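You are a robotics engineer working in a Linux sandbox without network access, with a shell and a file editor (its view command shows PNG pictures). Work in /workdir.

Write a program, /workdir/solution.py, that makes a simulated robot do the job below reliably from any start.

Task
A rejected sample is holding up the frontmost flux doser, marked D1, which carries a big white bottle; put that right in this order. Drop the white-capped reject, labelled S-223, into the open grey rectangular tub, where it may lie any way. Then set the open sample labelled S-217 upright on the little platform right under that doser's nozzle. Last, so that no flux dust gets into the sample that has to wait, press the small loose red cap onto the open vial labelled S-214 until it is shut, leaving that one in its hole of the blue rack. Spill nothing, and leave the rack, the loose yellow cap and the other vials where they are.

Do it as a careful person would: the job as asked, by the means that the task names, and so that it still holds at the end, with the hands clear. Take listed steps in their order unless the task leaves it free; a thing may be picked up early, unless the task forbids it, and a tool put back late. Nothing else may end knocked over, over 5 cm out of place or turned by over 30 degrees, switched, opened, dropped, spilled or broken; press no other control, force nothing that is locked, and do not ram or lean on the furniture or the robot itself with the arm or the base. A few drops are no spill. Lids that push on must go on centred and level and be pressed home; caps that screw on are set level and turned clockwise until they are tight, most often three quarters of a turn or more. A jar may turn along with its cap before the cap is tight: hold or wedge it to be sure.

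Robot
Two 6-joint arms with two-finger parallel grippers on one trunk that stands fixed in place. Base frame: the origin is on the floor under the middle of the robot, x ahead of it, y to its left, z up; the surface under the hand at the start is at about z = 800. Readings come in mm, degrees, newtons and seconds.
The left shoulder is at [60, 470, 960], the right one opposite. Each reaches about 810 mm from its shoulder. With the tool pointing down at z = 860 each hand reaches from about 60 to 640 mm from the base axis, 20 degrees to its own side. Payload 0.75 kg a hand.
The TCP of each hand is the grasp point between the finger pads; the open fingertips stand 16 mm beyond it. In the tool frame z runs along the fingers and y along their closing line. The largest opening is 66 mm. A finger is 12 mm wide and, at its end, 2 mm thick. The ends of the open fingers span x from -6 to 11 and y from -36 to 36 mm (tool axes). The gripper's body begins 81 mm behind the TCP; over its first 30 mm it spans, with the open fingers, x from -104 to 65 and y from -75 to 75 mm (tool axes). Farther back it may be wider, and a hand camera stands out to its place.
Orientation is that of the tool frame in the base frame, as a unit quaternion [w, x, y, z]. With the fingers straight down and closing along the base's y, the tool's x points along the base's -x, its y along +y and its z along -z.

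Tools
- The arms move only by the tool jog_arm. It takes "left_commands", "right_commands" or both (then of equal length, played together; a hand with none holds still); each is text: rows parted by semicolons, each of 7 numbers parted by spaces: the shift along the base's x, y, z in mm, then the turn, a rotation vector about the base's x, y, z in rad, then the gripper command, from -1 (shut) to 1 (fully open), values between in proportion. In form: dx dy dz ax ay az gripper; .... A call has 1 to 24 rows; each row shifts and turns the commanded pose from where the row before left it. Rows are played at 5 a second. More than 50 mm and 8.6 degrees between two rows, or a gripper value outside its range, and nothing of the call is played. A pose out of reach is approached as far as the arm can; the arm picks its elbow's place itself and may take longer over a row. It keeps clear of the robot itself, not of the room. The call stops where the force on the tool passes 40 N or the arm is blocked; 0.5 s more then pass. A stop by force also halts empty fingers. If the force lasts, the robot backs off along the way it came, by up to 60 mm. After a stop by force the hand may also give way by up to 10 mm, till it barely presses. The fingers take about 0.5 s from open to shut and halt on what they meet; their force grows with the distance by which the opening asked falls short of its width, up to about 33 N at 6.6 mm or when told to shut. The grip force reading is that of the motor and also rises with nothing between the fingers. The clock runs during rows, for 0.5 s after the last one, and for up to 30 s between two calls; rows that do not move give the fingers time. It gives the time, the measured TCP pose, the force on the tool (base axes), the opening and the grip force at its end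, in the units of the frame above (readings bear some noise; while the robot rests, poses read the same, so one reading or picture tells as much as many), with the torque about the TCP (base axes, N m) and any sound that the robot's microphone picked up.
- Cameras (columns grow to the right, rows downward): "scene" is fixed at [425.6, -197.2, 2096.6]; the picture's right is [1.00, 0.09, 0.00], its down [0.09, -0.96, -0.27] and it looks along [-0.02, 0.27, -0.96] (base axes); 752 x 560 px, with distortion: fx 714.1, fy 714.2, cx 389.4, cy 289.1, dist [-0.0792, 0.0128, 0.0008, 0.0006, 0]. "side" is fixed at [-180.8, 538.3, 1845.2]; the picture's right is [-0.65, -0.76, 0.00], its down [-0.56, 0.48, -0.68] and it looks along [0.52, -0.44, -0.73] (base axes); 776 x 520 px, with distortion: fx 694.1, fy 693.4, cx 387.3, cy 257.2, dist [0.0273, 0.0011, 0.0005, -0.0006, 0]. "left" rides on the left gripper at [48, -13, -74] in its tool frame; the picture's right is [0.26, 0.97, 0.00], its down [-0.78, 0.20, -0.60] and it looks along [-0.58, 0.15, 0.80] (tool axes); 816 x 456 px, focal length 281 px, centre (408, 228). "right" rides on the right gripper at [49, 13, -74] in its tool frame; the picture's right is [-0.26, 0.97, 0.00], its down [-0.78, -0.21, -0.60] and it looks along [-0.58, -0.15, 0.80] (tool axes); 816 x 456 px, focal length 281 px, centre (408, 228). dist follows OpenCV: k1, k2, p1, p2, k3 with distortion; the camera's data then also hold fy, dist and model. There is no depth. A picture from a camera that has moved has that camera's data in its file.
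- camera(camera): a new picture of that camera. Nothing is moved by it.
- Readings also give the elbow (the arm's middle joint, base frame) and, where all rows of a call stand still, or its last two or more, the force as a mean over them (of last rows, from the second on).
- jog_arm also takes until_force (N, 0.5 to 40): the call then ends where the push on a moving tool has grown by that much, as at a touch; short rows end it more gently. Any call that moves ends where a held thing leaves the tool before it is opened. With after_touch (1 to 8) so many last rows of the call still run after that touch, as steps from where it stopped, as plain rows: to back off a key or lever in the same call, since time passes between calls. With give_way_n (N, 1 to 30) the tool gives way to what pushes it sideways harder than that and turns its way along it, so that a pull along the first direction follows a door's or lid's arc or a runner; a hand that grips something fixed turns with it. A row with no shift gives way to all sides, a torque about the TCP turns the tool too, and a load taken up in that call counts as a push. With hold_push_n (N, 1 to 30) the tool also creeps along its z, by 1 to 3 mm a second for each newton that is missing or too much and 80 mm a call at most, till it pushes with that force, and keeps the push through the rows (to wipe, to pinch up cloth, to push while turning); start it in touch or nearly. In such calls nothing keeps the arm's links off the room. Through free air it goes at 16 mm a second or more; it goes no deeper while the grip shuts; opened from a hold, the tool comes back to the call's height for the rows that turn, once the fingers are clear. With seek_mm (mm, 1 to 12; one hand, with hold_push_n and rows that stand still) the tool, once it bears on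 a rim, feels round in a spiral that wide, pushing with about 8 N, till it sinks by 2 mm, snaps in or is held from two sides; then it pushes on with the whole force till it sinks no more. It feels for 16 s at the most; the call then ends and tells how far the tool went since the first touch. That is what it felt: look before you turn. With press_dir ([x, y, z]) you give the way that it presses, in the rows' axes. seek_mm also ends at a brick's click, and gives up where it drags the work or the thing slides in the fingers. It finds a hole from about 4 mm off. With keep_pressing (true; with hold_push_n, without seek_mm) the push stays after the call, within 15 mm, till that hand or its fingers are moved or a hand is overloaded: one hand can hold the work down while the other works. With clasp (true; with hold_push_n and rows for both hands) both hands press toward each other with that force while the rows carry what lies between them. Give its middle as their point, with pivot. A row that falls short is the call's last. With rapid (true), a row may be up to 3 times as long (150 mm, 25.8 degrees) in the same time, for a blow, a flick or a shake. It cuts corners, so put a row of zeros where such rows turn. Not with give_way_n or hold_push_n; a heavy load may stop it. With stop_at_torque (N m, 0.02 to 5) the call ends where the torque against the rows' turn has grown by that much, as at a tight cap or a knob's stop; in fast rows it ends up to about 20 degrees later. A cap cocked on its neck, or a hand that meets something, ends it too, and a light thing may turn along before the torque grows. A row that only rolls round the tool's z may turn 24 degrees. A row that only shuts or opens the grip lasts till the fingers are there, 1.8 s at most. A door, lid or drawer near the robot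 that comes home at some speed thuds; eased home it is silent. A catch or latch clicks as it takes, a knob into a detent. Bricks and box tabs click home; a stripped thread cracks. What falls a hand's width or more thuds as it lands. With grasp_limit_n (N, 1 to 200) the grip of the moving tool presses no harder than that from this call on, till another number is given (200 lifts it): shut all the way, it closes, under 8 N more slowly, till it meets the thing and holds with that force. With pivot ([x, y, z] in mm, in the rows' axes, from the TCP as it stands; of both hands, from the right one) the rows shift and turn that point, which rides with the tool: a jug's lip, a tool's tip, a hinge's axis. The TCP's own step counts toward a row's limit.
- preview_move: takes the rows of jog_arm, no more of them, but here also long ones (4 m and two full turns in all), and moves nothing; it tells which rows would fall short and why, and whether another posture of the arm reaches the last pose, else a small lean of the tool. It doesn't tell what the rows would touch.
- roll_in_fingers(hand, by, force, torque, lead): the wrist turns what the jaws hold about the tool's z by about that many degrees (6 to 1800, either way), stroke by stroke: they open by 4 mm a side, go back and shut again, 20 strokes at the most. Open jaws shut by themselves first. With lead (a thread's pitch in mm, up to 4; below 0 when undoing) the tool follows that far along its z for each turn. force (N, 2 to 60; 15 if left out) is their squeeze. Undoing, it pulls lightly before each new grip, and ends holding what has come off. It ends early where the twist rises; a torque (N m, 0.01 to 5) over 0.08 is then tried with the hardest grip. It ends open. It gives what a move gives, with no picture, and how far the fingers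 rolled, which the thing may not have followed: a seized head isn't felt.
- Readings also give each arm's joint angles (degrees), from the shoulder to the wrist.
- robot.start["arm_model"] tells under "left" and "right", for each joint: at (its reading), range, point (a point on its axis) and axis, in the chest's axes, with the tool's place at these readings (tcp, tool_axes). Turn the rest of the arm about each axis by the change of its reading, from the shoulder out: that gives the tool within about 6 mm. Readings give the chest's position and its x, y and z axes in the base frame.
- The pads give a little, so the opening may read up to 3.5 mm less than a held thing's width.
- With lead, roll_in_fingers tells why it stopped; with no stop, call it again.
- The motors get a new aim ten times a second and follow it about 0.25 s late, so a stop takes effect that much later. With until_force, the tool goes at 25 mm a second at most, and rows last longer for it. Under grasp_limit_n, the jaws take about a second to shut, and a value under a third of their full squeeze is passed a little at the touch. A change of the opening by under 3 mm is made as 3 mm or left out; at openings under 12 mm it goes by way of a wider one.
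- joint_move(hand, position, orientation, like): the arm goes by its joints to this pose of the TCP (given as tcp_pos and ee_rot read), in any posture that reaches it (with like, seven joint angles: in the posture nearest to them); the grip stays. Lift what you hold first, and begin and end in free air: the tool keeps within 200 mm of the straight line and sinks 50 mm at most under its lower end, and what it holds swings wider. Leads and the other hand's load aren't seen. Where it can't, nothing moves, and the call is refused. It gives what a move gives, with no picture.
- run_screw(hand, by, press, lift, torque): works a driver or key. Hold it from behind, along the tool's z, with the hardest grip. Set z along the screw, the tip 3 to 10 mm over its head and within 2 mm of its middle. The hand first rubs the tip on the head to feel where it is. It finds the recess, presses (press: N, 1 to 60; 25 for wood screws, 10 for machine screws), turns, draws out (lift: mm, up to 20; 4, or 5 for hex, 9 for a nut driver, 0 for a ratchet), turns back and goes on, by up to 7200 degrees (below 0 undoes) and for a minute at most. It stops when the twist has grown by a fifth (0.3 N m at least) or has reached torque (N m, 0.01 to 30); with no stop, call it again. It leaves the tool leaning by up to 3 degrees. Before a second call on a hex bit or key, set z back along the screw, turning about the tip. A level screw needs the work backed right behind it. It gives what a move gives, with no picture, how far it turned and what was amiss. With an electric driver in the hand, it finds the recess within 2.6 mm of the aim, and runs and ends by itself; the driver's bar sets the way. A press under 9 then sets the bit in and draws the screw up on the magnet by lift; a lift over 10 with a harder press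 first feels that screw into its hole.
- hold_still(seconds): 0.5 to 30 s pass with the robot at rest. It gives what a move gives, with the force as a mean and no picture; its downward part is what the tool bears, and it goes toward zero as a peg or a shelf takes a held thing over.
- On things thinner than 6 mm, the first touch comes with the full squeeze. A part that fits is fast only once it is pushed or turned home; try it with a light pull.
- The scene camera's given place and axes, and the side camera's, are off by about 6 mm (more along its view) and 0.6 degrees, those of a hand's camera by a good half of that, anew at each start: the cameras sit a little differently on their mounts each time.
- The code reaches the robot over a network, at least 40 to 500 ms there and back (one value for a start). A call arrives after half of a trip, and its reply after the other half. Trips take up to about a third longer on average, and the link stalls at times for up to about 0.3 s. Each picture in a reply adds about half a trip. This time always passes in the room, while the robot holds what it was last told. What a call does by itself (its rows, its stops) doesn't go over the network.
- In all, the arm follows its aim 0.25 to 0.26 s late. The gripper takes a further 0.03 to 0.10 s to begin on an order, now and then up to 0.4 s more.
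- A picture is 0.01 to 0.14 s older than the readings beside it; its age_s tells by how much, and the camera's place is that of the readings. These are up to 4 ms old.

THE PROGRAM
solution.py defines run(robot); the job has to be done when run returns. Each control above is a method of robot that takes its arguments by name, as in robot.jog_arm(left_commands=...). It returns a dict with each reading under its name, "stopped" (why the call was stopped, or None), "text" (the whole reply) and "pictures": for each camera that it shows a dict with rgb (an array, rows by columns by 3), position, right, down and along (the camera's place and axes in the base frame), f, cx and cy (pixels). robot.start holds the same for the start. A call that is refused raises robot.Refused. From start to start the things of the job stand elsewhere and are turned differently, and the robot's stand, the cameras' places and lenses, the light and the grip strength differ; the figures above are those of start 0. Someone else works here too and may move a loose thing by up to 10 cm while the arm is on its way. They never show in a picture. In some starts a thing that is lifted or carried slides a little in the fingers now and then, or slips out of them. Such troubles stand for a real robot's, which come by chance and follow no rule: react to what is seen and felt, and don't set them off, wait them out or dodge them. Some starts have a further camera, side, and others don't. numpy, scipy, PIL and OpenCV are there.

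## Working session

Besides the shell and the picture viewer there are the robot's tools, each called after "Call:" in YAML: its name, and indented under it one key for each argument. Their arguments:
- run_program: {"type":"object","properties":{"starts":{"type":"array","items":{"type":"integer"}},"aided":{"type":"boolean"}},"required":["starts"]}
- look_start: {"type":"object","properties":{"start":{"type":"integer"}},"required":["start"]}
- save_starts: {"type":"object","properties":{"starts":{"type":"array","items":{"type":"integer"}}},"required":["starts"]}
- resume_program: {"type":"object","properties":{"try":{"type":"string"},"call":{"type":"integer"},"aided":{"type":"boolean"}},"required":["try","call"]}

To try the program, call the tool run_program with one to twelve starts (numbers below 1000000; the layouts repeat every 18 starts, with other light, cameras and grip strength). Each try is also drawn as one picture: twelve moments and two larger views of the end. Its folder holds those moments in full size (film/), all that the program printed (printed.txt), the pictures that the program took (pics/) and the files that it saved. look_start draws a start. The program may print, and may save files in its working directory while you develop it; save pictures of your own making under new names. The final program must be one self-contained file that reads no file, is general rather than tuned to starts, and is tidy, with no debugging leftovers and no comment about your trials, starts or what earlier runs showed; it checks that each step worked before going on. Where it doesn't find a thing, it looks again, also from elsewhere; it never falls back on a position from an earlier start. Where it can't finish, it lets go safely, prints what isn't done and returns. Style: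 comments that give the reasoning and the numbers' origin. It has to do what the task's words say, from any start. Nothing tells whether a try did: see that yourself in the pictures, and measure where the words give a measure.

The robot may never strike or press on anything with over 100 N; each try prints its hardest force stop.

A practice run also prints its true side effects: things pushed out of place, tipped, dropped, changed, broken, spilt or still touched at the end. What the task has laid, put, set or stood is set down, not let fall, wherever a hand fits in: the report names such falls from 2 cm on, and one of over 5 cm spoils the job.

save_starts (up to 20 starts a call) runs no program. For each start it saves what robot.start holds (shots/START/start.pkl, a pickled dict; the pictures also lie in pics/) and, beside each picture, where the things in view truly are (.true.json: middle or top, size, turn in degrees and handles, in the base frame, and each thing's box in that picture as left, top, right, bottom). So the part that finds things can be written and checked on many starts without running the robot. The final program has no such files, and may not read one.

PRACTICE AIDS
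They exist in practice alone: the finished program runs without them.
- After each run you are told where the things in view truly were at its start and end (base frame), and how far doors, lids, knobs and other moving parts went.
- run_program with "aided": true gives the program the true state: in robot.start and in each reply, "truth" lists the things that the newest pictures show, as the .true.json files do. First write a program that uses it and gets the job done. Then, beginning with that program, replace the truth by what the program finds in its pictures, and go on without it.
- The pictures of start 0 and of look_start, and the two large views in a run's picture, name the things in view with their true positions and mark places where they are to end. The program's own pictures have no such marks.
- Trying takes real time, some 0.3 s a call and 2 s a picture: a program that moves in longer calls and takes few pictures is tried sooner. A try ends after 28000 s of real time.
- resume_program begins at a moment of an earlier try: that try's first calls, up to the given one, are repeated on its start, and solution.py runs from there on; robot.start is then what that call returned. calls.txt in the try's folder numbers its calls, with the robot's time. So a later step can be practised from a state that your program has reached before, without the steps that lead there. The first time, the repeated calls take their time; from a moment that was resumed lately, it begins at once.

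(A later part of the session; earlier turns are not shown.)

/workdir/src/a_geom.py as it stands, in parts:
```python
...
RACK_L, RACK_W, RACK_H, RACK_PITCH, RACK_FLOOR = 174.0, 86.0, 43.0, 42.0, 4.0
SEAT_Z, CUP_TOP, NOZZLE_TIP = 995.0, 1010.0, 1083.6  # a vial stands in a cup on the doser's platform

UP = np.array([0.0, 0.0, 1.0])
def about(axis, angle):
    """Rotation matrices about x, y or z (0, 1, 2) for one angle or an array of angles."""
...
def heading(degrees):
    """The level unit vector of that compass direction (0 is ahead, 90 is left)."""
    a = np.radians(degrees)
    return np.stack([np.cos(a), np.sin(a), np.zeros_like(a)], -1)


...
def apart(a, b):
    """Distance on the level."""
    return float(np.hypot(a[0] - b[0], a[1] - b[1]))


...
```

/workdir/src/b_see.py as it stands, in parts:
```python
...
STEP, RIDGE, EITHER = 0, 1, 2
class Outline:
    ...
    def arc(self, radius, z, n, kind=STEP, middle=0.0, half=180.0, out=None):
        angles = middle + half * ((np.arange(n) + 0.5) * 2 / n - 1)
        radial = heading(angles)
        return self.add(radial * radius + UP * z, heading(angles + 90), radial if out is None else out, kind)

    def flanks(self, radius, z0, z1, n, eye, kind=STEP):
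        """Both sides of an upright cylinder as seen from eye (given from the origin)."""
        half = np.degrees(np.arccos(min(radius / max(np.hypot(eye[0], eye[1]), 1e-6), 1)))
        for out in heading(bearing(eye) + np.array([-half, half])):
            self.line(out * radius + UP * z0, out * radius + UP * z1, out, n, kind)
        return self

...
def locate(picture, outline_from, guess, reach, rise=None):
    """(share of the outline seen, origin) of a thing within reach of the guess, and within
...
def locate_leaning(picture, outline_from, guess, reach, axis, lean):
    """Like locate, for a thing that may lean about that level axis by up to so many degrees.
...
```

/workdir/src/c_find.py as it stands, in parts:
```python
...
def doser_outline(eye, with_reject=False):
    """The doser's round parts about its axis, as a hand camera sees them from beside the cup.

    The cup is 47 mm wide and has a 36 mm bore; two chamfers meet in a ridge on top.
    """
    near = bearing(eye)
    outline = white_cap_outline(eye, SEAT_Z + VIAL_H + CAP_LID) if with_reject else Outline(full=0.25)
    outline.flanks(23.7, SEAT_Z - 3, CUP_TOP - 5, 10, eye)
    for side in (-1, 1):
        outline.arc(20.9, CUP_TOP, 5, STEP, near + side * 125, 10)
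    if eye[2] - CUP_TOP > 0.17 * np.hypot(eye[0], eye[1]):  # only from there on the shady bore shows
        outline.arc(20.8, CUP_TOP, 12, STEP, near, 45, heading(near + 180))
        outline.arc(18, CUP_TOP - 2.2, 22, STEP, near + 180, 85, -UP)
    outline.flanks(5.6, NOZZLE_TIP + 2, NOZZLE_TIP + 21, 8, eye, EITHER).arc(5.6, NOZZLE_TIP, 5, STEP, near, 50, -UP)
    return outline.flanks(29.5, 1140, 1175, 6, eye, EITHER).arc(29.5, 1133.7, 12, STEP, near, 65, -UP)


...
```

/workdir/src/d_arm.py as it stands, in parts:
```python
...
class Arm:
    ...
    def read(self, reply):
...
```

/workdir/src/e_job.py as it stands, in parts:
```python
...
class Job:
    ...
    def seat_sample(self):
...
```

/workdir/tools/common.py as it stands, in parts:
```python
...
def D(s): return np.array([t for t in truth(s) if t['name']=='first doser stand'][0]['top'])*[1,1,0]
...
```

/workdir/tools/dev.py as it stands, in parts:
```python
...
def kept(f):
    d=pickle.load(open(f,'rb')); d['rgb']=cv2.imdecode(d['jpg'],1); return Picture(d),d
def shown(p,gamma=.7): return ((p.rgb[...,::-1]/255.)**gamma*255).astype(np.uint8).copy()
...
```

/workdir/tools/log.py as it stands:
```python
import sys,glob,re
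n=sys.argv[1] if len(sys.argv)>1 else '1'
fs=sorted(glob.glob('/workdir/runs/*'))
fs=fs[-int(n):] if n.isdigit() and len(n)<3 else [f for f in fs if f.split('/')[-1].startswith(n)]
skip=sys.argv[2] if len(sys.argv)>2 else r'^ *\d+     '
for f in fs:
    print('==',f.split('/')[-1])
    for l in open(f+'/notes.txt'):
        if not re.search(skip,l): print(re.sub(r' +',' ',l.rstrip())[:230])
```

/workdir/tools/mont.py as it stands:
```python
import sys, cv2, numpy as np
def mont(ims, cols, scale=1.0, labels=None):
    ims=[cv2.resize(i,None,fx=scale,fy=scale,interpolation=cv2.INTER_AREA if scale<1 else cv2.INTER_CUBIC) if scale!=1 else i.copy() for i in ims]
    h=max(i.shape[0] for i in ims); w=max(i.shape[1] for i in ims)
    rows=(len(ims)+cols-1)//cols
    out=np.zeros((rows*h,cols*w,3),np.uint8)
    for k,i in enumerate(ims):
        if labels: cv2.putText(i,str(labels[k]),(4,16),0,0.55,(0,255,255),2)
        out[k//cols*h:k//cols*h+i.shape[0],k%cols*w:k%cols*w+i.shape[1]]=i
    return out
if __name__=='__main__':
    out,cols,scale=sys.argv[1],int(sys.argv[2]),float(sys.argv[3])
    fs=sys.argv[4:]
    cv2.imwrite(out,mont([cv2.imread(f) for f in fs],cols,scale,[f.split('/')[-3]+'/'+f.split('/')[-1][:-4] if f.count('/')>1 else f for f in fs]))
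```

```bash
cd /workdir; cat src/z_debug.py; cat tools/build.py; cat tools/sh.sh; cat tools/dev.py; cat tools/calseat.py; ls runs; ls runs | tail -5; ls tools old
```

```text
import pickle, sys
np.set_printoptions(precision=1, suppress=True, linewidth=220)
_n = [0, 0.0, {}, 0]
def note(*a):
    with open('notes.txt', 'a') as f:
        print("%3.0f" % _n[1], *[("%.2f" % x) if isinstance(x, float) else x for x in a], file=f)
def keep(p, arm=None, yaw=None):
    _n[0] += 1
    f = sys._getframe(1); names = []
    while f and len(names) < 8:
        names.append(f.f_code.co_name); f = f.f_back
    tag = [n for n in names if n not in ('look', 'fix_on_doser', 'views', 'sight')][0]
    d = dict(jpg=cv2.imencode('.png', p.rgb)[1], position=p.pos, right=p.axes[:, 0], down=p.axes[:, 1], along=p.axes[:, 2], f=p.focal[0], fy=p.focal[1], cx=p.centre[0], cy=p.centre[1], dist=p.dist, yaw=yaw)
    if arm is not None: d.update(tcp=arm.tcp, axes=arm.axes, gap=arm.gap, shift=arm.shift, turn=arm.turn, hand=arm.hand, pose=arm.pose, truth=arm.reply.get('truth'))
    pickle.dump(d, open('k%03d_%s.pkl' % (_n[0], tag), 'wb'))
    note('  picture', _n[0], tag)
def truly(arm, name, near):
    T = [t for t in arm.reply.get('truth') or [] if t['name'] == name]
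    if T:
        t = min(T, key=lambda t: apart(t['centre'], near))
        return name, t['centre'], t['tilt']
    return ''
def trace(arm, reply):
    _n[1] = reply['time_s']; _n[3] += 1
    for l in reply['text'].splitlines():
        if 'heard' in l: note('  !!', l)
    for t in reply.get('truth') or []:
        if t['name'] in ('reject tub', 'small vial rack', 'rejected sample vial'):
            old = _n[2].get(t['name'])
            if old is not None and np.linalg.norm(np.subtract(old, t['centre'])) > 3 and not (t['name'][:8] == 'rejected' and arm.opening == 0): note('  truth moved', t['name'], old, t['centre'], t['tilt'])
            _n[2][t['name']] = t['centre']
import glob,sys,re
final='final' in sys.argv
fs=sorted(glob.glob('/workdir/src/[a-y]_*.py'))+([] if final else sorted(glob.glob('/workdir/src/z_*.py')))
t=''.join(open(f).read() for f in fs)
if final: t=''.join(l for l in t.splitlines(True) if '# DBG' not in l)
open('/workdir/solution.py','w').write(t)
python3 /workdir/tools/log.py "$1" "${2:-turn|fix|fing|trim|picture|follow|  press}" | sed "s/'vial cap', //g; s/'sample vial', //g; s/'rejected sample vial', //g; s/'reject tub', //g; s/\.0,/,/g; s/\.0\]/]/g" | cut -c1-${3:-150}
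import sys,time,glob,pickle,os; sys.path.insert(0,'/workdir/tools'); sys.path.insert(0,'/workdir')
from common import *
from solution import *
def kept(f):
    d=pickle.load(open(f,'rb')); d['rgb']=cv2.imdecode(d['jpg'],1); return Picture(d),d
def shown(p,gamma=.7): return ((p.rgb[...,::-1]/255.)**gamma*255).astype(np.uint8).copy()
def draw(p,items,k=1,box=None,gamma=.7):
    im=shown(p,gamma); x0=y0=0
    if box: x0,y0,x1,y1=box; im=im[y0:y1,x0:x1]
    im=cv2.resize(im,None,fx=k,fy=k,interpolation=cv2.INTER_CUBIC)
    for j,pts in enumerate(items):
        for u in p.project(pts).reshape(-1,2):
            c=((u-[x0,y0]+.5)*k-.5)
            if np.abs(c).max()<5000: cv2.circle(im,tuple((c*16).astype(int)),16,[(0,0,255),(255,0,255),(0,255,255),(255,128,0)][j%4],-1,cv2.LINE_AA,4)
    return im
def last(n=1): return sorted(glob.glob('/workdir/runs/*'))[-n]
exec(open('/workdir/tools/dev.py').read())
np.set_printoptions(precision=1)
import re
runs=[r for pat in sys.argv[1:] for r in sorted(glob.glob('runs/'+pat+'*'))]
for r in runs:
    s=int(r.split('start')[1]); C=D(s%18)
    rows=[]
    for f in sorted(glob.glob(r+'/k*seat_sample.pkl')):
        p,d=kept(f)
        if d['gap']>40 or not d['truth']: continue
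        az=d['pose'][3]; F=about(2,np.radians(az))
        t=min([t for t in d['truth'] if t['name']=='sample vial'],key=lambda t:np.linalg.norm(t['centre']-d['tcp']))
        if t['tilt']>3: continue
        rt=np.array(t['centre'])+UP*31
        guess_r=d['tcp']+heading(az)*3+UP*14
        guess_c=at_height(guess_r-rt+C,0)+UP*(guess_r[2]-rt[2])
        sc,c=locate(p,doser_outline,guess_c,7)
        sr,rm,turn=locate_leaning(p,rim_outline,guess_r,8,d['axes'][:,1],5)
        rows.append('%3.0f c%.2f r%.2f err %s cupvsarm %s rimvsarm %s'%(apart(c,p.pos),sc,sr,((rm-c)-(rt-C))@F,(c-guess_c)@F,(rm-guess_r)@F))
    print(r); print('\n'.join(rows))
002_start9
003_start9
006_start9
007_start9
008_start9
009_start9
010_start9
011_start9
012_start9
013_start11
013_start3
013_start9
014_start3
015_start9
016_start60
016_start61
016_start62
017_start63
017_start64
017_start65
017_start66
017_start67
017_start68
018_start73
018_start74
018_start75
018_start76
018_start77
018_start78
018_start80
018_start82
018_start76
018_start77
018_start78
018_start80
018_start82
old:
e_job_proto.py
y_main_proto1.py
z_probe_cap.py
z_probe_tip.py

tools:
ba.py
build.py
calseat.py
cams.pkl
common.py
crop.py
dev.py
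fake.py
fitcup.py
fitfinger.py
fittub.py
kin.py
log.py
manh.py
mont.py
pnp.py
sh.sh
summ.py
trimlog.py
wire.py
```

View /workdir/start0/pics/000_scene.png

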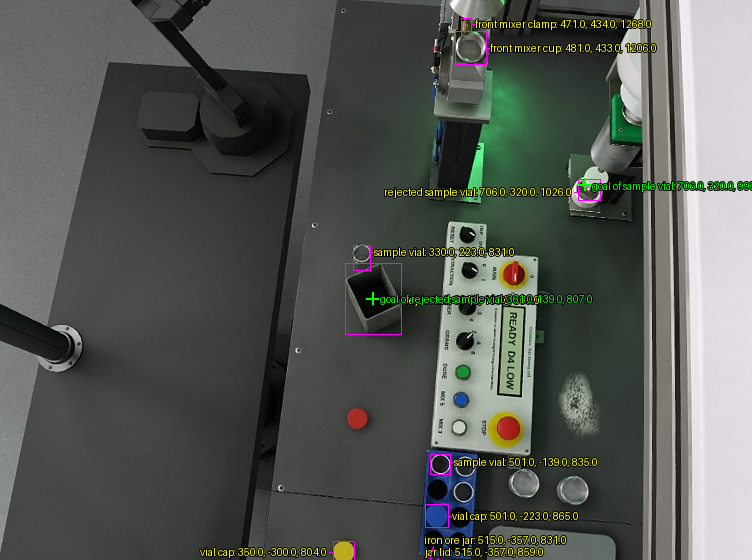

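```bash
cd /workdir; cat tools/common.py; python3 tools/build.py; ls runs/018_start74 | head -60; cat > /tmp/v.py <<'E'
exec(open('/workdir/tools/dev.py').read())
fs=sorted(glob.glob('runs/018_start75/k*seat_sample.pkl'))
ims=[]
for f in fs[:4]:
    p,d=kept(f)
    ims.append(shown(p))
cv2.imwrite('view/a.png',np.vstack([np.hstack(ims[:2]),np.hstack(ims[2:4])]))
E
python3 /tmp/v.py
```

```text
import sys, cv2, numpy as np, pickle, json, glob
from scipy.spatial.transform import Rotation as Rot
sys.path.insert(0,'/workdir/tools')
from mont import mont
from crop import proj, truth, crop
np.set_printoptions(precision=1,suppress=True,linewidth=180)
def start(s): return pickle.load(open(f'/workdir/shots/{s}/start.pkl','rb'))
def D(s): return np.array([t for t in truth(s) if t['name']=='first doser stand'][0]['top'])*[1,1,0]
def ray(p,uv):
    uv=np.atleast_2d(np.array(uv,float))
    K=np.array([[p['f'],0,p['cx']],[0,p.get('fy',p['f']),p['cy']],[0,0,1]])
    n=cv2.undistortPoints(uv[:,None],K,np.array(p.get('dist',np.zeros(5)),float))[:,0]
    return n[:,:1]*np.array(p['right'])+n[:,1:]*np.array(p['down'])+np.array(p['along'])
def onz(p,uv,z):
    r=ray(p,uv); o=np.array(p['position']); return o+r*((z-o[2])/r[:,2:])
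def ortho(p,z,x0,x1,y0,y1,res=1.0):
    xs=np.arange(x1,x0,-res);ys=np.arange(y1,y0,-res)
    Y,X=np.meshgrid(ys,xs)
    uv=proj(p,np.c_[X.ravel(),Y.ravel(),np.full(X.size,z)]).astype(np.float32).reshape(X.shape+(2,))
    return cv2.remap(p['rgb'],uv[...,0],uv[...,1],cv2.INTER_CUBIC)
calls.txt
film
film.png
k001_survey.pkl
k002_take_reject.pkl
k003_take_reject.pkl
k004_take_reject.pkl
k005_take_reject.pkl
k006_drop_reject.pkl
k007_drop_reject.pkl
k008_survey.pkl
k009_take_sample.pkl
k010_take_sample.pkl
k011_take_sample.pkl
k012_seat_sample.pkl
k013_seat_sample.pkl
k014_seat_sample.pkl
k015_seat_sample.pkl
k016_seat_sample.pkl
k017_survey.pkl
k018_fix_on_rack.pkl
k019_take_cap.pkl
k020_take_cap.pkl
k021_take_cap.pkl
k022_lay_cap_on.pkl
k023_lay_cap_on.pkl
k024_press_cap.pkl
k025_press_cap.pkl
notes.txt
pics
printed.txt
solution.py
```

View /workdir/view/a.png

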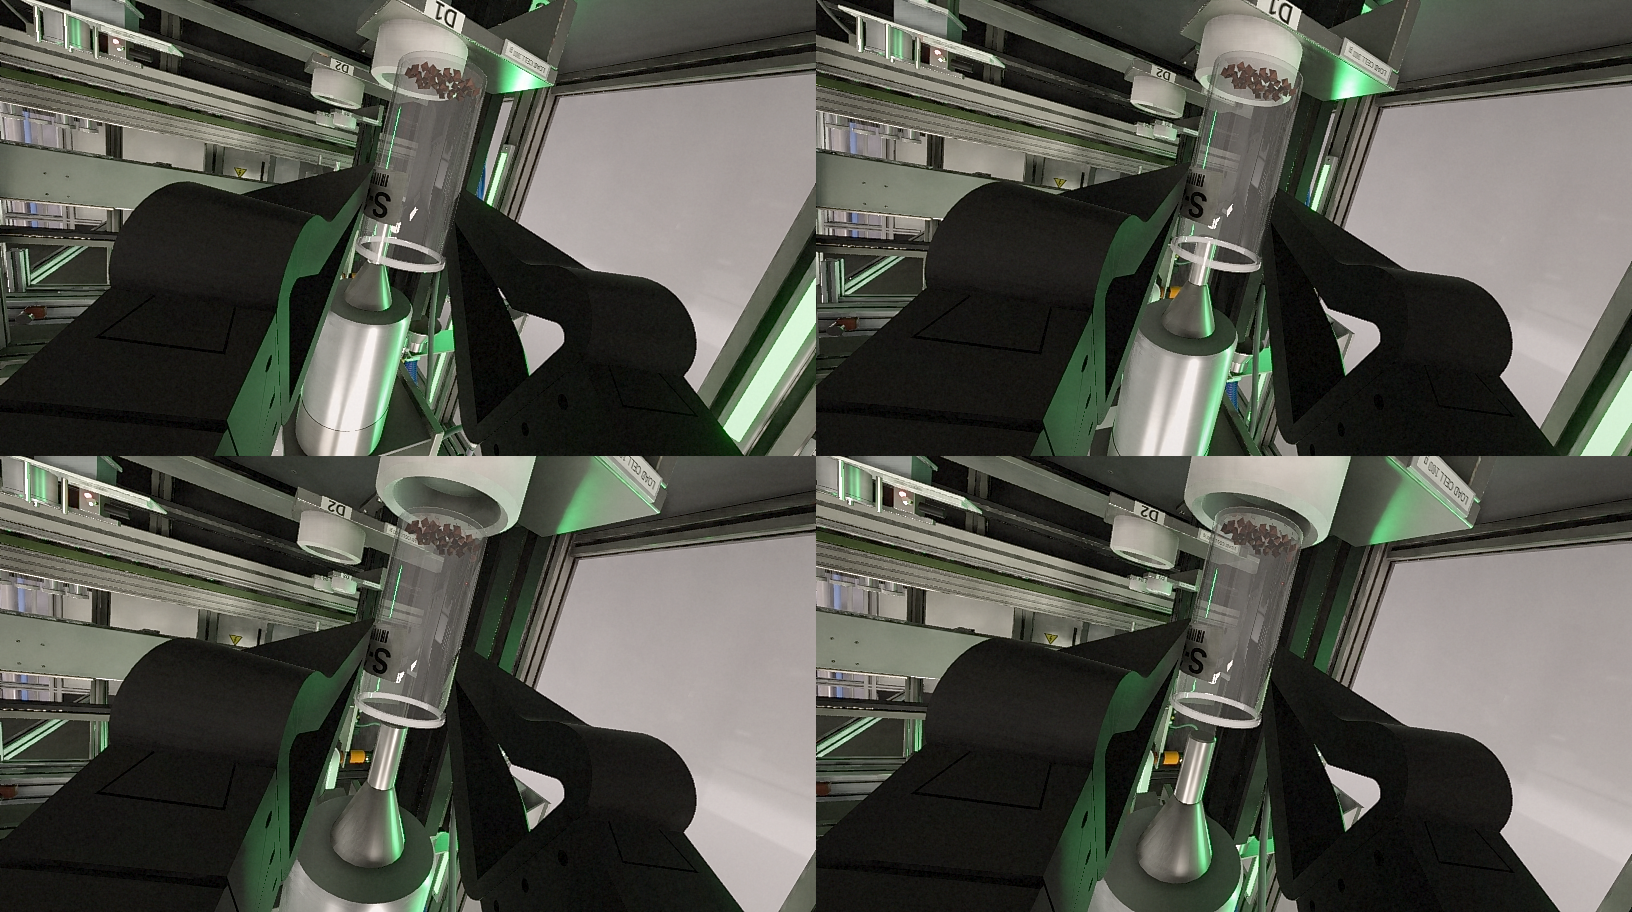

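```bash
cd /workdir; cat > /tmp/cal.py <<'E'
exec(open('/workdir/tools/dev.py').read())
np.set_printoptions(precision=1)
data=[]
for r in sorted(glob.glob('runs/01[678]*')):
    s=int(r.split('start')[1]); C=D(s%18)
    for f in sorted(glob.glob(r+'/k*seat_sample.pkl')):
        p,d=kept(f)
        if not d['truth']: continue
        az=d['pose'][3]; F=about(2,np.radians(az))
        t=min([t for t in d['truth'] if t['name']=='sample vial'],key=lambda t:np.linalg.norm(t['centre']-d['tcp']))
        if t['tilt']>2.5 or np.linalg.norm(t['centre']-d['tcp'])>90: continue
        rt=np.array(t['centre'])+UP*31
        guess_r=d['tcp']+heading(az)*3+UP*14 if d['gap']<40 else rt
        sr,rm,turn=locate_leaning(p,rim_outline,guess_r,9,d['axes'][:,1],5)
        if sr<0.7: continue
        data.append((s,f,p,F,rm-rt+C,d['gap']))
print(len(data))
pickle.dump([(s,f,F,c,g) for s,f,p,F,c,g in data],open('/tmp/seatdata.pkl','wb'))
def scaled(kr,kz,z0=1040):
    def f(eye):
        o=doser_outline(eye); o.points=o.points*[kr,kr,1]; o.points[:,2]=z0+(o.points[:,2]-z0)*kz; return o
    return f
for kr,kz in ((1,1),(1.023,1),(1,1.023),(1.023,1.023)):
    R=[]
    for s,f,p,F,c,g in data:
        sc,cc=locate(p,scaled(kr,kz),c,6)
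        R.append((apart(c,p.pos),g,sc,*((cc-c)@F)))
    R=np.array(R)
    print(kr,kz)
    for name,m in (('far',(R[:,0]>150)&(R[:,1]<40)),('45',(R[:,0]<=150)&(R[:,0]>115)&(R[:,1]<40)),('in',(R[:,0]<=115)&(R[:,1]<40)),('after',R[:,1]>40)):
        print('  ',name,m.sum(),'share %.2f'%R[m,2].mean(),'median',np.median(R[m,3:],0),'sd',R[m,3:].std(0))
E
time python3 /tmp/cal.py
```

```text
50
1 1
   far 9 share 0.80 median [-4.8 -0.3  0. ] sd [1.  0.7 0.4]
   45 11 share 0.73 median [-3.3 -0.9  0.4] sd [0.8 0.5 0.3]
   in 21 share 0.60 median [-1.4 -0.2 -0.4] sd [0.7 0.4 0.6]
   after 9 share 0.91 median [-2.1 -0.4  0. ] sd [1.5 0.2 0.3]
1.023 1
   far 9 share 0.71 median [-2.9 -0.1 -0.2] sd [1.9 0.9 0.7]
   45 11 share 0.65 median [ 0.2 -0.5 -0.7] sd [1.5 0.6 0.6]
   in 21 share 0.59 median [ 0.7  0.1 -1.1] sd [0.8 0.4 0.5]
   after 9 share 0.84 median [-0.2 -0.4 -0.1] sd [1.4 0.3 0.4]
1 1.023
   far 9 share 0.78 median [-2.1 -0.1  0.2] sd [1.  0.7 0.4]
   45 11 share 0.73 median [-0.8 -0.6  0.4] sd [0.8 0.5 0.3]
   in 21 share 0.62 median [-1.  -0.   0.2] sd [0.8 0.4 0.4]
   after 9 share 0.81 median [-0.3  0.   0.1] sd [1.5 0.3 1.1]
1.023 1.023
   far 9 share 0.79 median [-1.3 -0.1 -0. ] sd [1.  0.7 0.4]
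   45 11 share 0.74 median [-0.1 -0.6  0.2] sd [0.8 0.5 0.3]
   in 21 share 0.60 median [ 0.7  0.1 -0.2] sd [0.7 0.4 0.4]
   after 9 share 0.91 median [ 1.3 -0.2  0.2] sd [1.4 0.2 0.2]
real	0m16.487s
user	0m15.964s
sys	0m1.248s
```

```bash
cd /workdir; python3 - <<'E'
import re
s=open('src/c_find.py').read()
s=s.replace("The cup is 47 mm wide and has a 36 mm bore","The cup is 48 mm wide and has a 36.6 mm bore")
s=s.replace("outline.flanks(23.7, SEAT_Z - 3, CUP_TOP - 5, 10, eye)","outline.flanks(24.1, SEAT_Z - 3, CUP_TOP - 5, 10, eye)")
s=s.replace("outline.arc(20.9, CUP_TOP, 5","outline.arc(21.2, CUP_TOP, 5").replace("outline.arc(20.8, CUP_TOP, 12","outline.arc(21.2, CUP_TOP, 12").replace("outline.arc(18, CUP_TOP - 2.2","outline.arc(18.3, CUP_TOP - 2.2")
s=s.replace("outline.flanks(5.6, NOZZLE_TIP + 2, NOZZLE_TIP + 21, 8, eye, EITHER).arc(5.6,","outline.flanks(5.7, NOZZLE_TIP + 2, NOZZLE_TIP + 21, 8, eye, EITHER).arc(5.7,")
s=s.replace("outline.flanks(29.5, 1140, 1175, 6, eye, EITHER).arc(29.5, 1133.7,","outline.flanks(30, 1142, 1177, 6, eye, EITHER).arc(30, 1135.4,")
open('src/c_find.py','w').write(s)
s=open('src/a_geom.py').read()
s=s.replace("995.0, 1010.0, 1083.6","995.0, 1009.5, 1084.4")
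open('src/a_geom.py','w').write(s)
E
python3 tools/build.py; for r in runs/018_start7[4568] runs/018_start8*; do echo $r; awk '/doser plan/{n++} n==2' $r/notes.txt | grep -v -E "turn|picture|fing|fix " | head -24 | cut -c1-170 | awk '{print} /seated/{exit}'; done
```

```text
runs/018_start74
 81 doser plan 54.72 [ 752.6  462.4 1043.    24.3   25. ]
 87     follow left [ 689.7  434.  1064.2   24.3   25.3] err [-2.8 -0.1 -1.5] F [-20.3   3.7  -2.6] gap 29.20
 87   sight D1 0.83 [-9.7  0.8  3.2]
 87   gauge 0.84 top [-0.3 -0.  -1.5] foot [-0.4 -0.3 -1.2] lean -0.25 foot z 1012.20
 91     follow left [ 712.5  444.3 1064.2   24.3   25.3] err [-0.1  0.4 -1.5] F [-21.2   2.6  -3.3] gap 29.20
 91   sight D1 0.68 [ 0.1  1.1 -0.1]
 91   gauge 0.79 top [-0.4  0.6 -1.6] foot [-0.6  0.1 -1.3] lean -0.34 foot z 1015.69
 96     follow left [ 753.5  462.8 1064.2   24.3   25.3] err [-0.5  2.9 -1.1] F [-26.5   4.1  -5.4] gap 29.20
 96   sight D1 0.46 [ 1.5  0.8 -0.9]
 96   gauge 0.86 top [-0.1  0.5 -1.4] foot [-0.2  0.1 -1.2] lean -0.14 foot z 1016.47
102       trim 3 err [-1.   0.8 -0.7]
106       trim 3 err [-0.4 -0.1  0.8]
106 ('sample vial', [750.0, 467.0, 1049.0], 13)
110     follow left [ 753.5  462.8 1039.2   24.3   25.3] err [ 1.   1.6 14. ] F [19.8 -4.5 14.8] gap 28.90
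110   sight D1 0.70 [ 0.8  0.9 -0.2]
110   gauge 0.95 top [-2.2  0.2  3.3] foot [  2.6   0.6 -11.1] lean 14.04 foot z 1007.37
110 ('sample vial', [752.0, 468.0, 1037.0], 12)
116   !! heard: thud
119     follow left [ 703.3  440.2 1047.2   24.3   25.3] err [-2.8 -4.1 10.6] F [22.2 -3.7 -0.9] gap 50.00
119   sight D1 0.88 [-2.6 -1.9  1.1]
119   seated 0.26 [   6.8   -5.6 1050.9]
runs/018_start75
 88 doser plan 31.57 [ 700.5  222.4 1043.    19.9   25. ]
 93     follow left [ 635.3  198.8 1064.2   19.9   24.7] err [ 0.1  0.4 -3.7] F [-21.5  17.2  -5.7] gap 28.60
 93   sight D1 0.74 [-5.9 -4.  -4.4]
 93   gauge 0.75 top [ 3.1 -1.1 -6.4] foot [ 2.  -1.5 -4.1] lean -2.32 foot z 1016.63
 97     follow left [ 658.8  207.3 1064.2   19.9   24.7] err [ 0.8 -1.5 -1.6] F [-23.6  15.9  -5.3] gap 28.60
 97   sight D1 0.74 [ 1.1 -0.2 -0.2]
 97   gauge 0.85 top [ 0.8  0.1 -3.9] foot [ 0.   0.2 -2.3] lean -1.70 foot z 1015.51
101     follow left [ 701.1  222.6 1064.2   19.9   24.7] err [-0.  -0.7 -1.6] F [-29.   19.1  -6.9] gap 28.60
101   sight D1 0.66 [ 1.5  0.2 -0.3]
101   gauge 0.85 top [ 0.4  0.4 -3.5] foot [-0.4  0.3 -1.9] lean -1.67 foot z 1015.80
108       trim 3 err [-0.5  0.3 -1.4]
108 ('sample vial', [701.0, 218.0, 1047.0], 1)
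110 stopped stopped in row 7 (left hand): the force on the tool passed its limit at 40 N (the readings are from after the stop); the commanded pose is now the measured on
110     follow left [ 701.1  222.6 1039.2   19.9   24.7] err [-0.2  2.2 17.7] F [-26.3  17.7  -7.6] gap 28.60
110   sight D1 0.62 [ 0.4  0.6 -0.3]
110   gauge 0.87 top [-0.  -0.1 -4.2] foot [-0.7  0.4 -2.8] lean -1.46 foot z 1010.84
110 ('sample vial', [701.0, 220.0, 1041.0], 2)
118     follow left [ 649.4  203.9 1047.2   19.9   24.7] err [-0.3 -0.5 -9.2] F [ 17.9 -11.8  -1. ] gap 49.70
118   sight D1 0.93 [-2.4 -0.2  0.1]
118   seated 0.88 [   3.2    2.4 1057.6]
runs/018_start76
 83 doser plan 45.81 [ 699.5  259.6 1043.    22.6   25. ]
 88     follow left [ 634.9  232.7 1064.6   22.6   24.6] err [ 1.9  1.9 -1.4] F [-19.7  14.5  -5. ] gap 29.40
 88   sight D1 0.86 [-7.9 -2.1  2.9]
 88   gauge 0.76 top [ 3.  -0.4 -2.2] foot [ 3.2  0.6 -2.7] lean 0.49 foot z 1009.91
 92     follow left [ 658.   242.3 1064.6   22.6   24.6] err [ 1.5 -0.1 -1.3] F [-21.8  15.9  -5.2] gap 29.40
 92   sight D1 0.80 [ 0.2  0.5 -0. ]
 92   gauge 0.83 top [ 2.1  0.2 -0.9] foot [ 2.3  0.2 -1.5] lean 0.62 foot z 1013.19
 96     follow left [ 699.6  259.6 1064.6   22.6   24.6] err [-0.6  0.7 -2.1] F [-26.4  16.9  -7.1] gap 29.40
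 96   sight D1 0.67 [ 1.5  1.5 -0.4]
 96   gauge 0.88 top [ 2.3  0.1 -1.3] foot [ 2.5  0.1 -1.8] lean 0.46 foot z 1012.70
100       trim 3 err [-0.6 -0.1 -0.5]
100 ('sample vial', [701.0, 268.0, 1045.0], 1)
103     follow left [ 699.6  259.6 1039.6   22.6   24.6] err [2.2 0.1 5.2] F [ 7.1 -5.2  9.9] gap 29.30
103   sight D1 0.57 [ 0.7 -0.2 -0.5]
103   gauge 0.87 top [ 1.8  0.1 -1.2] foot [ 2.3 -0.1 -2.3] lean 1.07 foot z 995.58
103 ('sample vial', [704.0, 269.0, 1026.0], 0)
110     follow left [ 648.8  238.5 1047.6   22.6   24.6] err [-0.2  3.6  1.7] F [ 22.8 -15.1   0.5] gap 50.20
110   sight D1 0.95 [-2.1 -1.6  0.8]
110   seated 0.84 [   0.3    0.3 1057. ]
runs/018_start78
 74 doser plan 54.72 [ 688.9  318.1 1043.    25.1   25. ]
 78     follow left [ 625.2  288.2 1065.3   25.1   24.3] err [ 1.4  2.8 -1.7] F [-16.4   9.9  -2.7] gap 29.70
 78   sight D1 0.86 [-9.7 -0.2  0.7]
 78   gauge 0.77 top [ 2.3 -0.7 -1.7] foot [ 2.5  0.5 -2.1] lean 0.43 foot z 1012.17
 81     follow left [ 647.9  298.9 1065.3   25.1   24.3] err [ 1.1  1.4 -1.4] F [-17.7  11.8  -3. ] gap 29.70
 81   sight D1 0.80 [ 0.2  0.1 -0.6]
 81   gauge 0.83 top [ 3.  -0.8 -1.9] foot [ 3.  -1.  -1.8] lean -0.08 foot z 1013.18
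 86     follow left [ 688.6  318.  1065.3   25.1   24.3] err [ 0.8 -1.8  0.6] F [-20.8   8.5  -3.2] gap 29.00
 86   sight D1 0.62 [1.2 0.9 0.2]
 86   gauge 0.84 top [ 2.8 -0.6 -2.5] foot [ 2.8  0.  -2.5] lean 0.03 foot z 1014.86
 91       trim 3 err [ 0.4 -1.6 -0.2]
 94       trim 3 err [ 0.8 -0.9 -0.1]
 98       trim 3 err [-0.9  1.6 -0.4]
102       trim 3 err [-0.3 -1.  -0.3]
102 ('sample vial', [700.0, 315.0, 1046.0], 1)
105     follow left [ 688.6  318.  1040.3   25.1   24.3] err [ 0.5  1.1 16.1] F [11.5 -5.3 15. ] gap 28.70
105   sight D1 0.68 [ 0.9  0.2 -0.7]
105   gauge 0.90 top [ 2.  -0.7 -2.3] foot [ 3.2 -0.6 -5.1] lean 2.87 foot z 1006.97
105 ('sample vial', [701.0, 318.0, 1038.0], 1)
109   !! heard: thud
112     follow left [ 638.8  294.6 1048.3   25.1   24.3] err [-2.3  0.1  1.6] F [ 20.7 -10.3  -1.5] gap 49.80
112   sight D1 0.85 [-1.9 -1.2  0.3]
112   seated 0.41 [  42.4    5.9 1068.4]
runs/018_start80
 77 doser plan 54.72 [ 718.6  315.1 1043.    25.    25. ]
 82     follow left [ 654.4  285.1 1064.    25.    24.7] err [ 1.9 -0.2 -3.1] F [-16.6  10.8  -3.8] gap 29.00
 82   sight D1 0.65 [-8.6 -3.4 -3.5]
 82   gauge 0.83 top [ 0.2 -0.4 -2. ] foot [-0.2 -0.9 -1.2] lean -0.83 foot z 1017.09
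 85     follow left [ 677.1  295.7 1064.    25.    24.7] err [ 1.6 -0.8 -1.7] F [-8.8  3.   0.1] gap 29.00
 85   sight D1 0.72 [ 0.6  0.3 -0.1]
 85   gauge 0.84 top [ 0.5 -0.1 -2.3] foot [ 0.2  0.3 -1.6] lean -0.69 foot z 1014.92
 89     follow left [ 717.9  314.7 1064.    25.    24.7] err [ 0.2 -0.1 -1.2] F [-21.2   8.9  -4.7] gap 29.00
 89   sight D1 0.58 [ 2.   0.3 -0.5]
 89   gauge 0.89 top [-0.4 -0.5 -1.2] foot [-0.7 -0.2 -0.6] lean -0.63 foot z 1016.21
 94       trim 3 err [-0.9  1.1 -0.4]
 98       trim 3 err [ 0.5 -0.7  0.6]
 98 ('sample vial', [704.0, 318.0, 1049.0], 1)
101     follow left [ 717.9  314.7 1039.    25.    24.7] err [ 1.2 -0.1  3.4] F [ 9.8 -5.5  9. ] gap 29.00
101   sight D1 0.64 [-0.2  0.3 -0.3]
101   gauge 0.82 top [-1.7 -0.7 -0. ] foot [-1.5 -0.6 -0.4] lean 0.41 foot z 996.34
101 ('sample vial', [705.0, 318.0, 1026.0], 1)
108     follow left [ 668.   291.5 1047.    25.    24.7] err [-0.   2.5  0.1] F [19.7 -9.8 -0.7] gap 50.00
108   sight D1 0.84 [-1.6 -0.3  0.7]
108   seated 0.83 [   0.3   -0.4 1056.9]
runs/018_start82
 75 doser plan 54.72 [ 746.8  362.4 1043.    24.6   25. ]
 84     follow left [ 683.8  333.6 1062.6   24.6   24.7] err [ 0.1 -3.6 -2.3] F [-20.    9.5  -3.5] gap 28.90
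 84   sight D1 0.76 [-3.3 -6.2 -4.3]
 84   gauge 0.75 top [ 0.9  0.6 -0.7] foot [ 0.8 -0.8 -0.6] lean -0.18 foot z 1017.57
 88     follow left [ 706.5  344.  1062.6   24.6   24.7] err [ 1.3 -2.6 -0.2] F [-23.    8.3  -3.5] gap 28.90
 88   sight D1 0.72 [ 0.8  0.5 -0.1]
 88   gauge 0.90 top [ 1.2  0.5 -1.2] foot [ 1.2  0.8 -1.1] lean -0.09 foot z 1015.26
 92     follow left [ 747.4  362.7 1062.6   24.6   24.7] err [ 0.2 -1.6 -1.5] F [-28.7  10.2  -5.8] gap 28.90
 92   sight D1 0.66 [2.4 0.9 0.4]
 92   gauge 0.90 top [ 0.6  0.6 -0.5] foot [ 0.6  0.2 -0.4] lean -0.07 foot z 1013.72
 96       trim 3 err [-0.9 -0.7 -1.8]
 96 ('sample vial', [752.0, 368.0, 1044.0], 0)
 99     follow left [ 747.4  362.7 1037.6   24.6   24.7] err [1.2 0.4 4.5] F [19.2 -7.1 11.9] gap 28.90
 99   sight D1 0.61 [ 0.1  0.4 -1. ]
 99   gauge 0.90 top [ 0.9  0.5 -0.5] foot [ 1.3 -0.  -1.3] lean 0.80 foot z 995.95
 99 ('sample vial', [754.0, 369.0, 1026.0], 1)
106     follow left [ 697.4  339.8 1045.6   24.6   24.7] err [-1.2  0.8  2.3] F [24.2 -9.2  0.7] gap 49.80
106   sight D1 0.92 [-2.9 -1.   0.5]
106   seated 0.87 [   0.4    0.8 1057.1]
```

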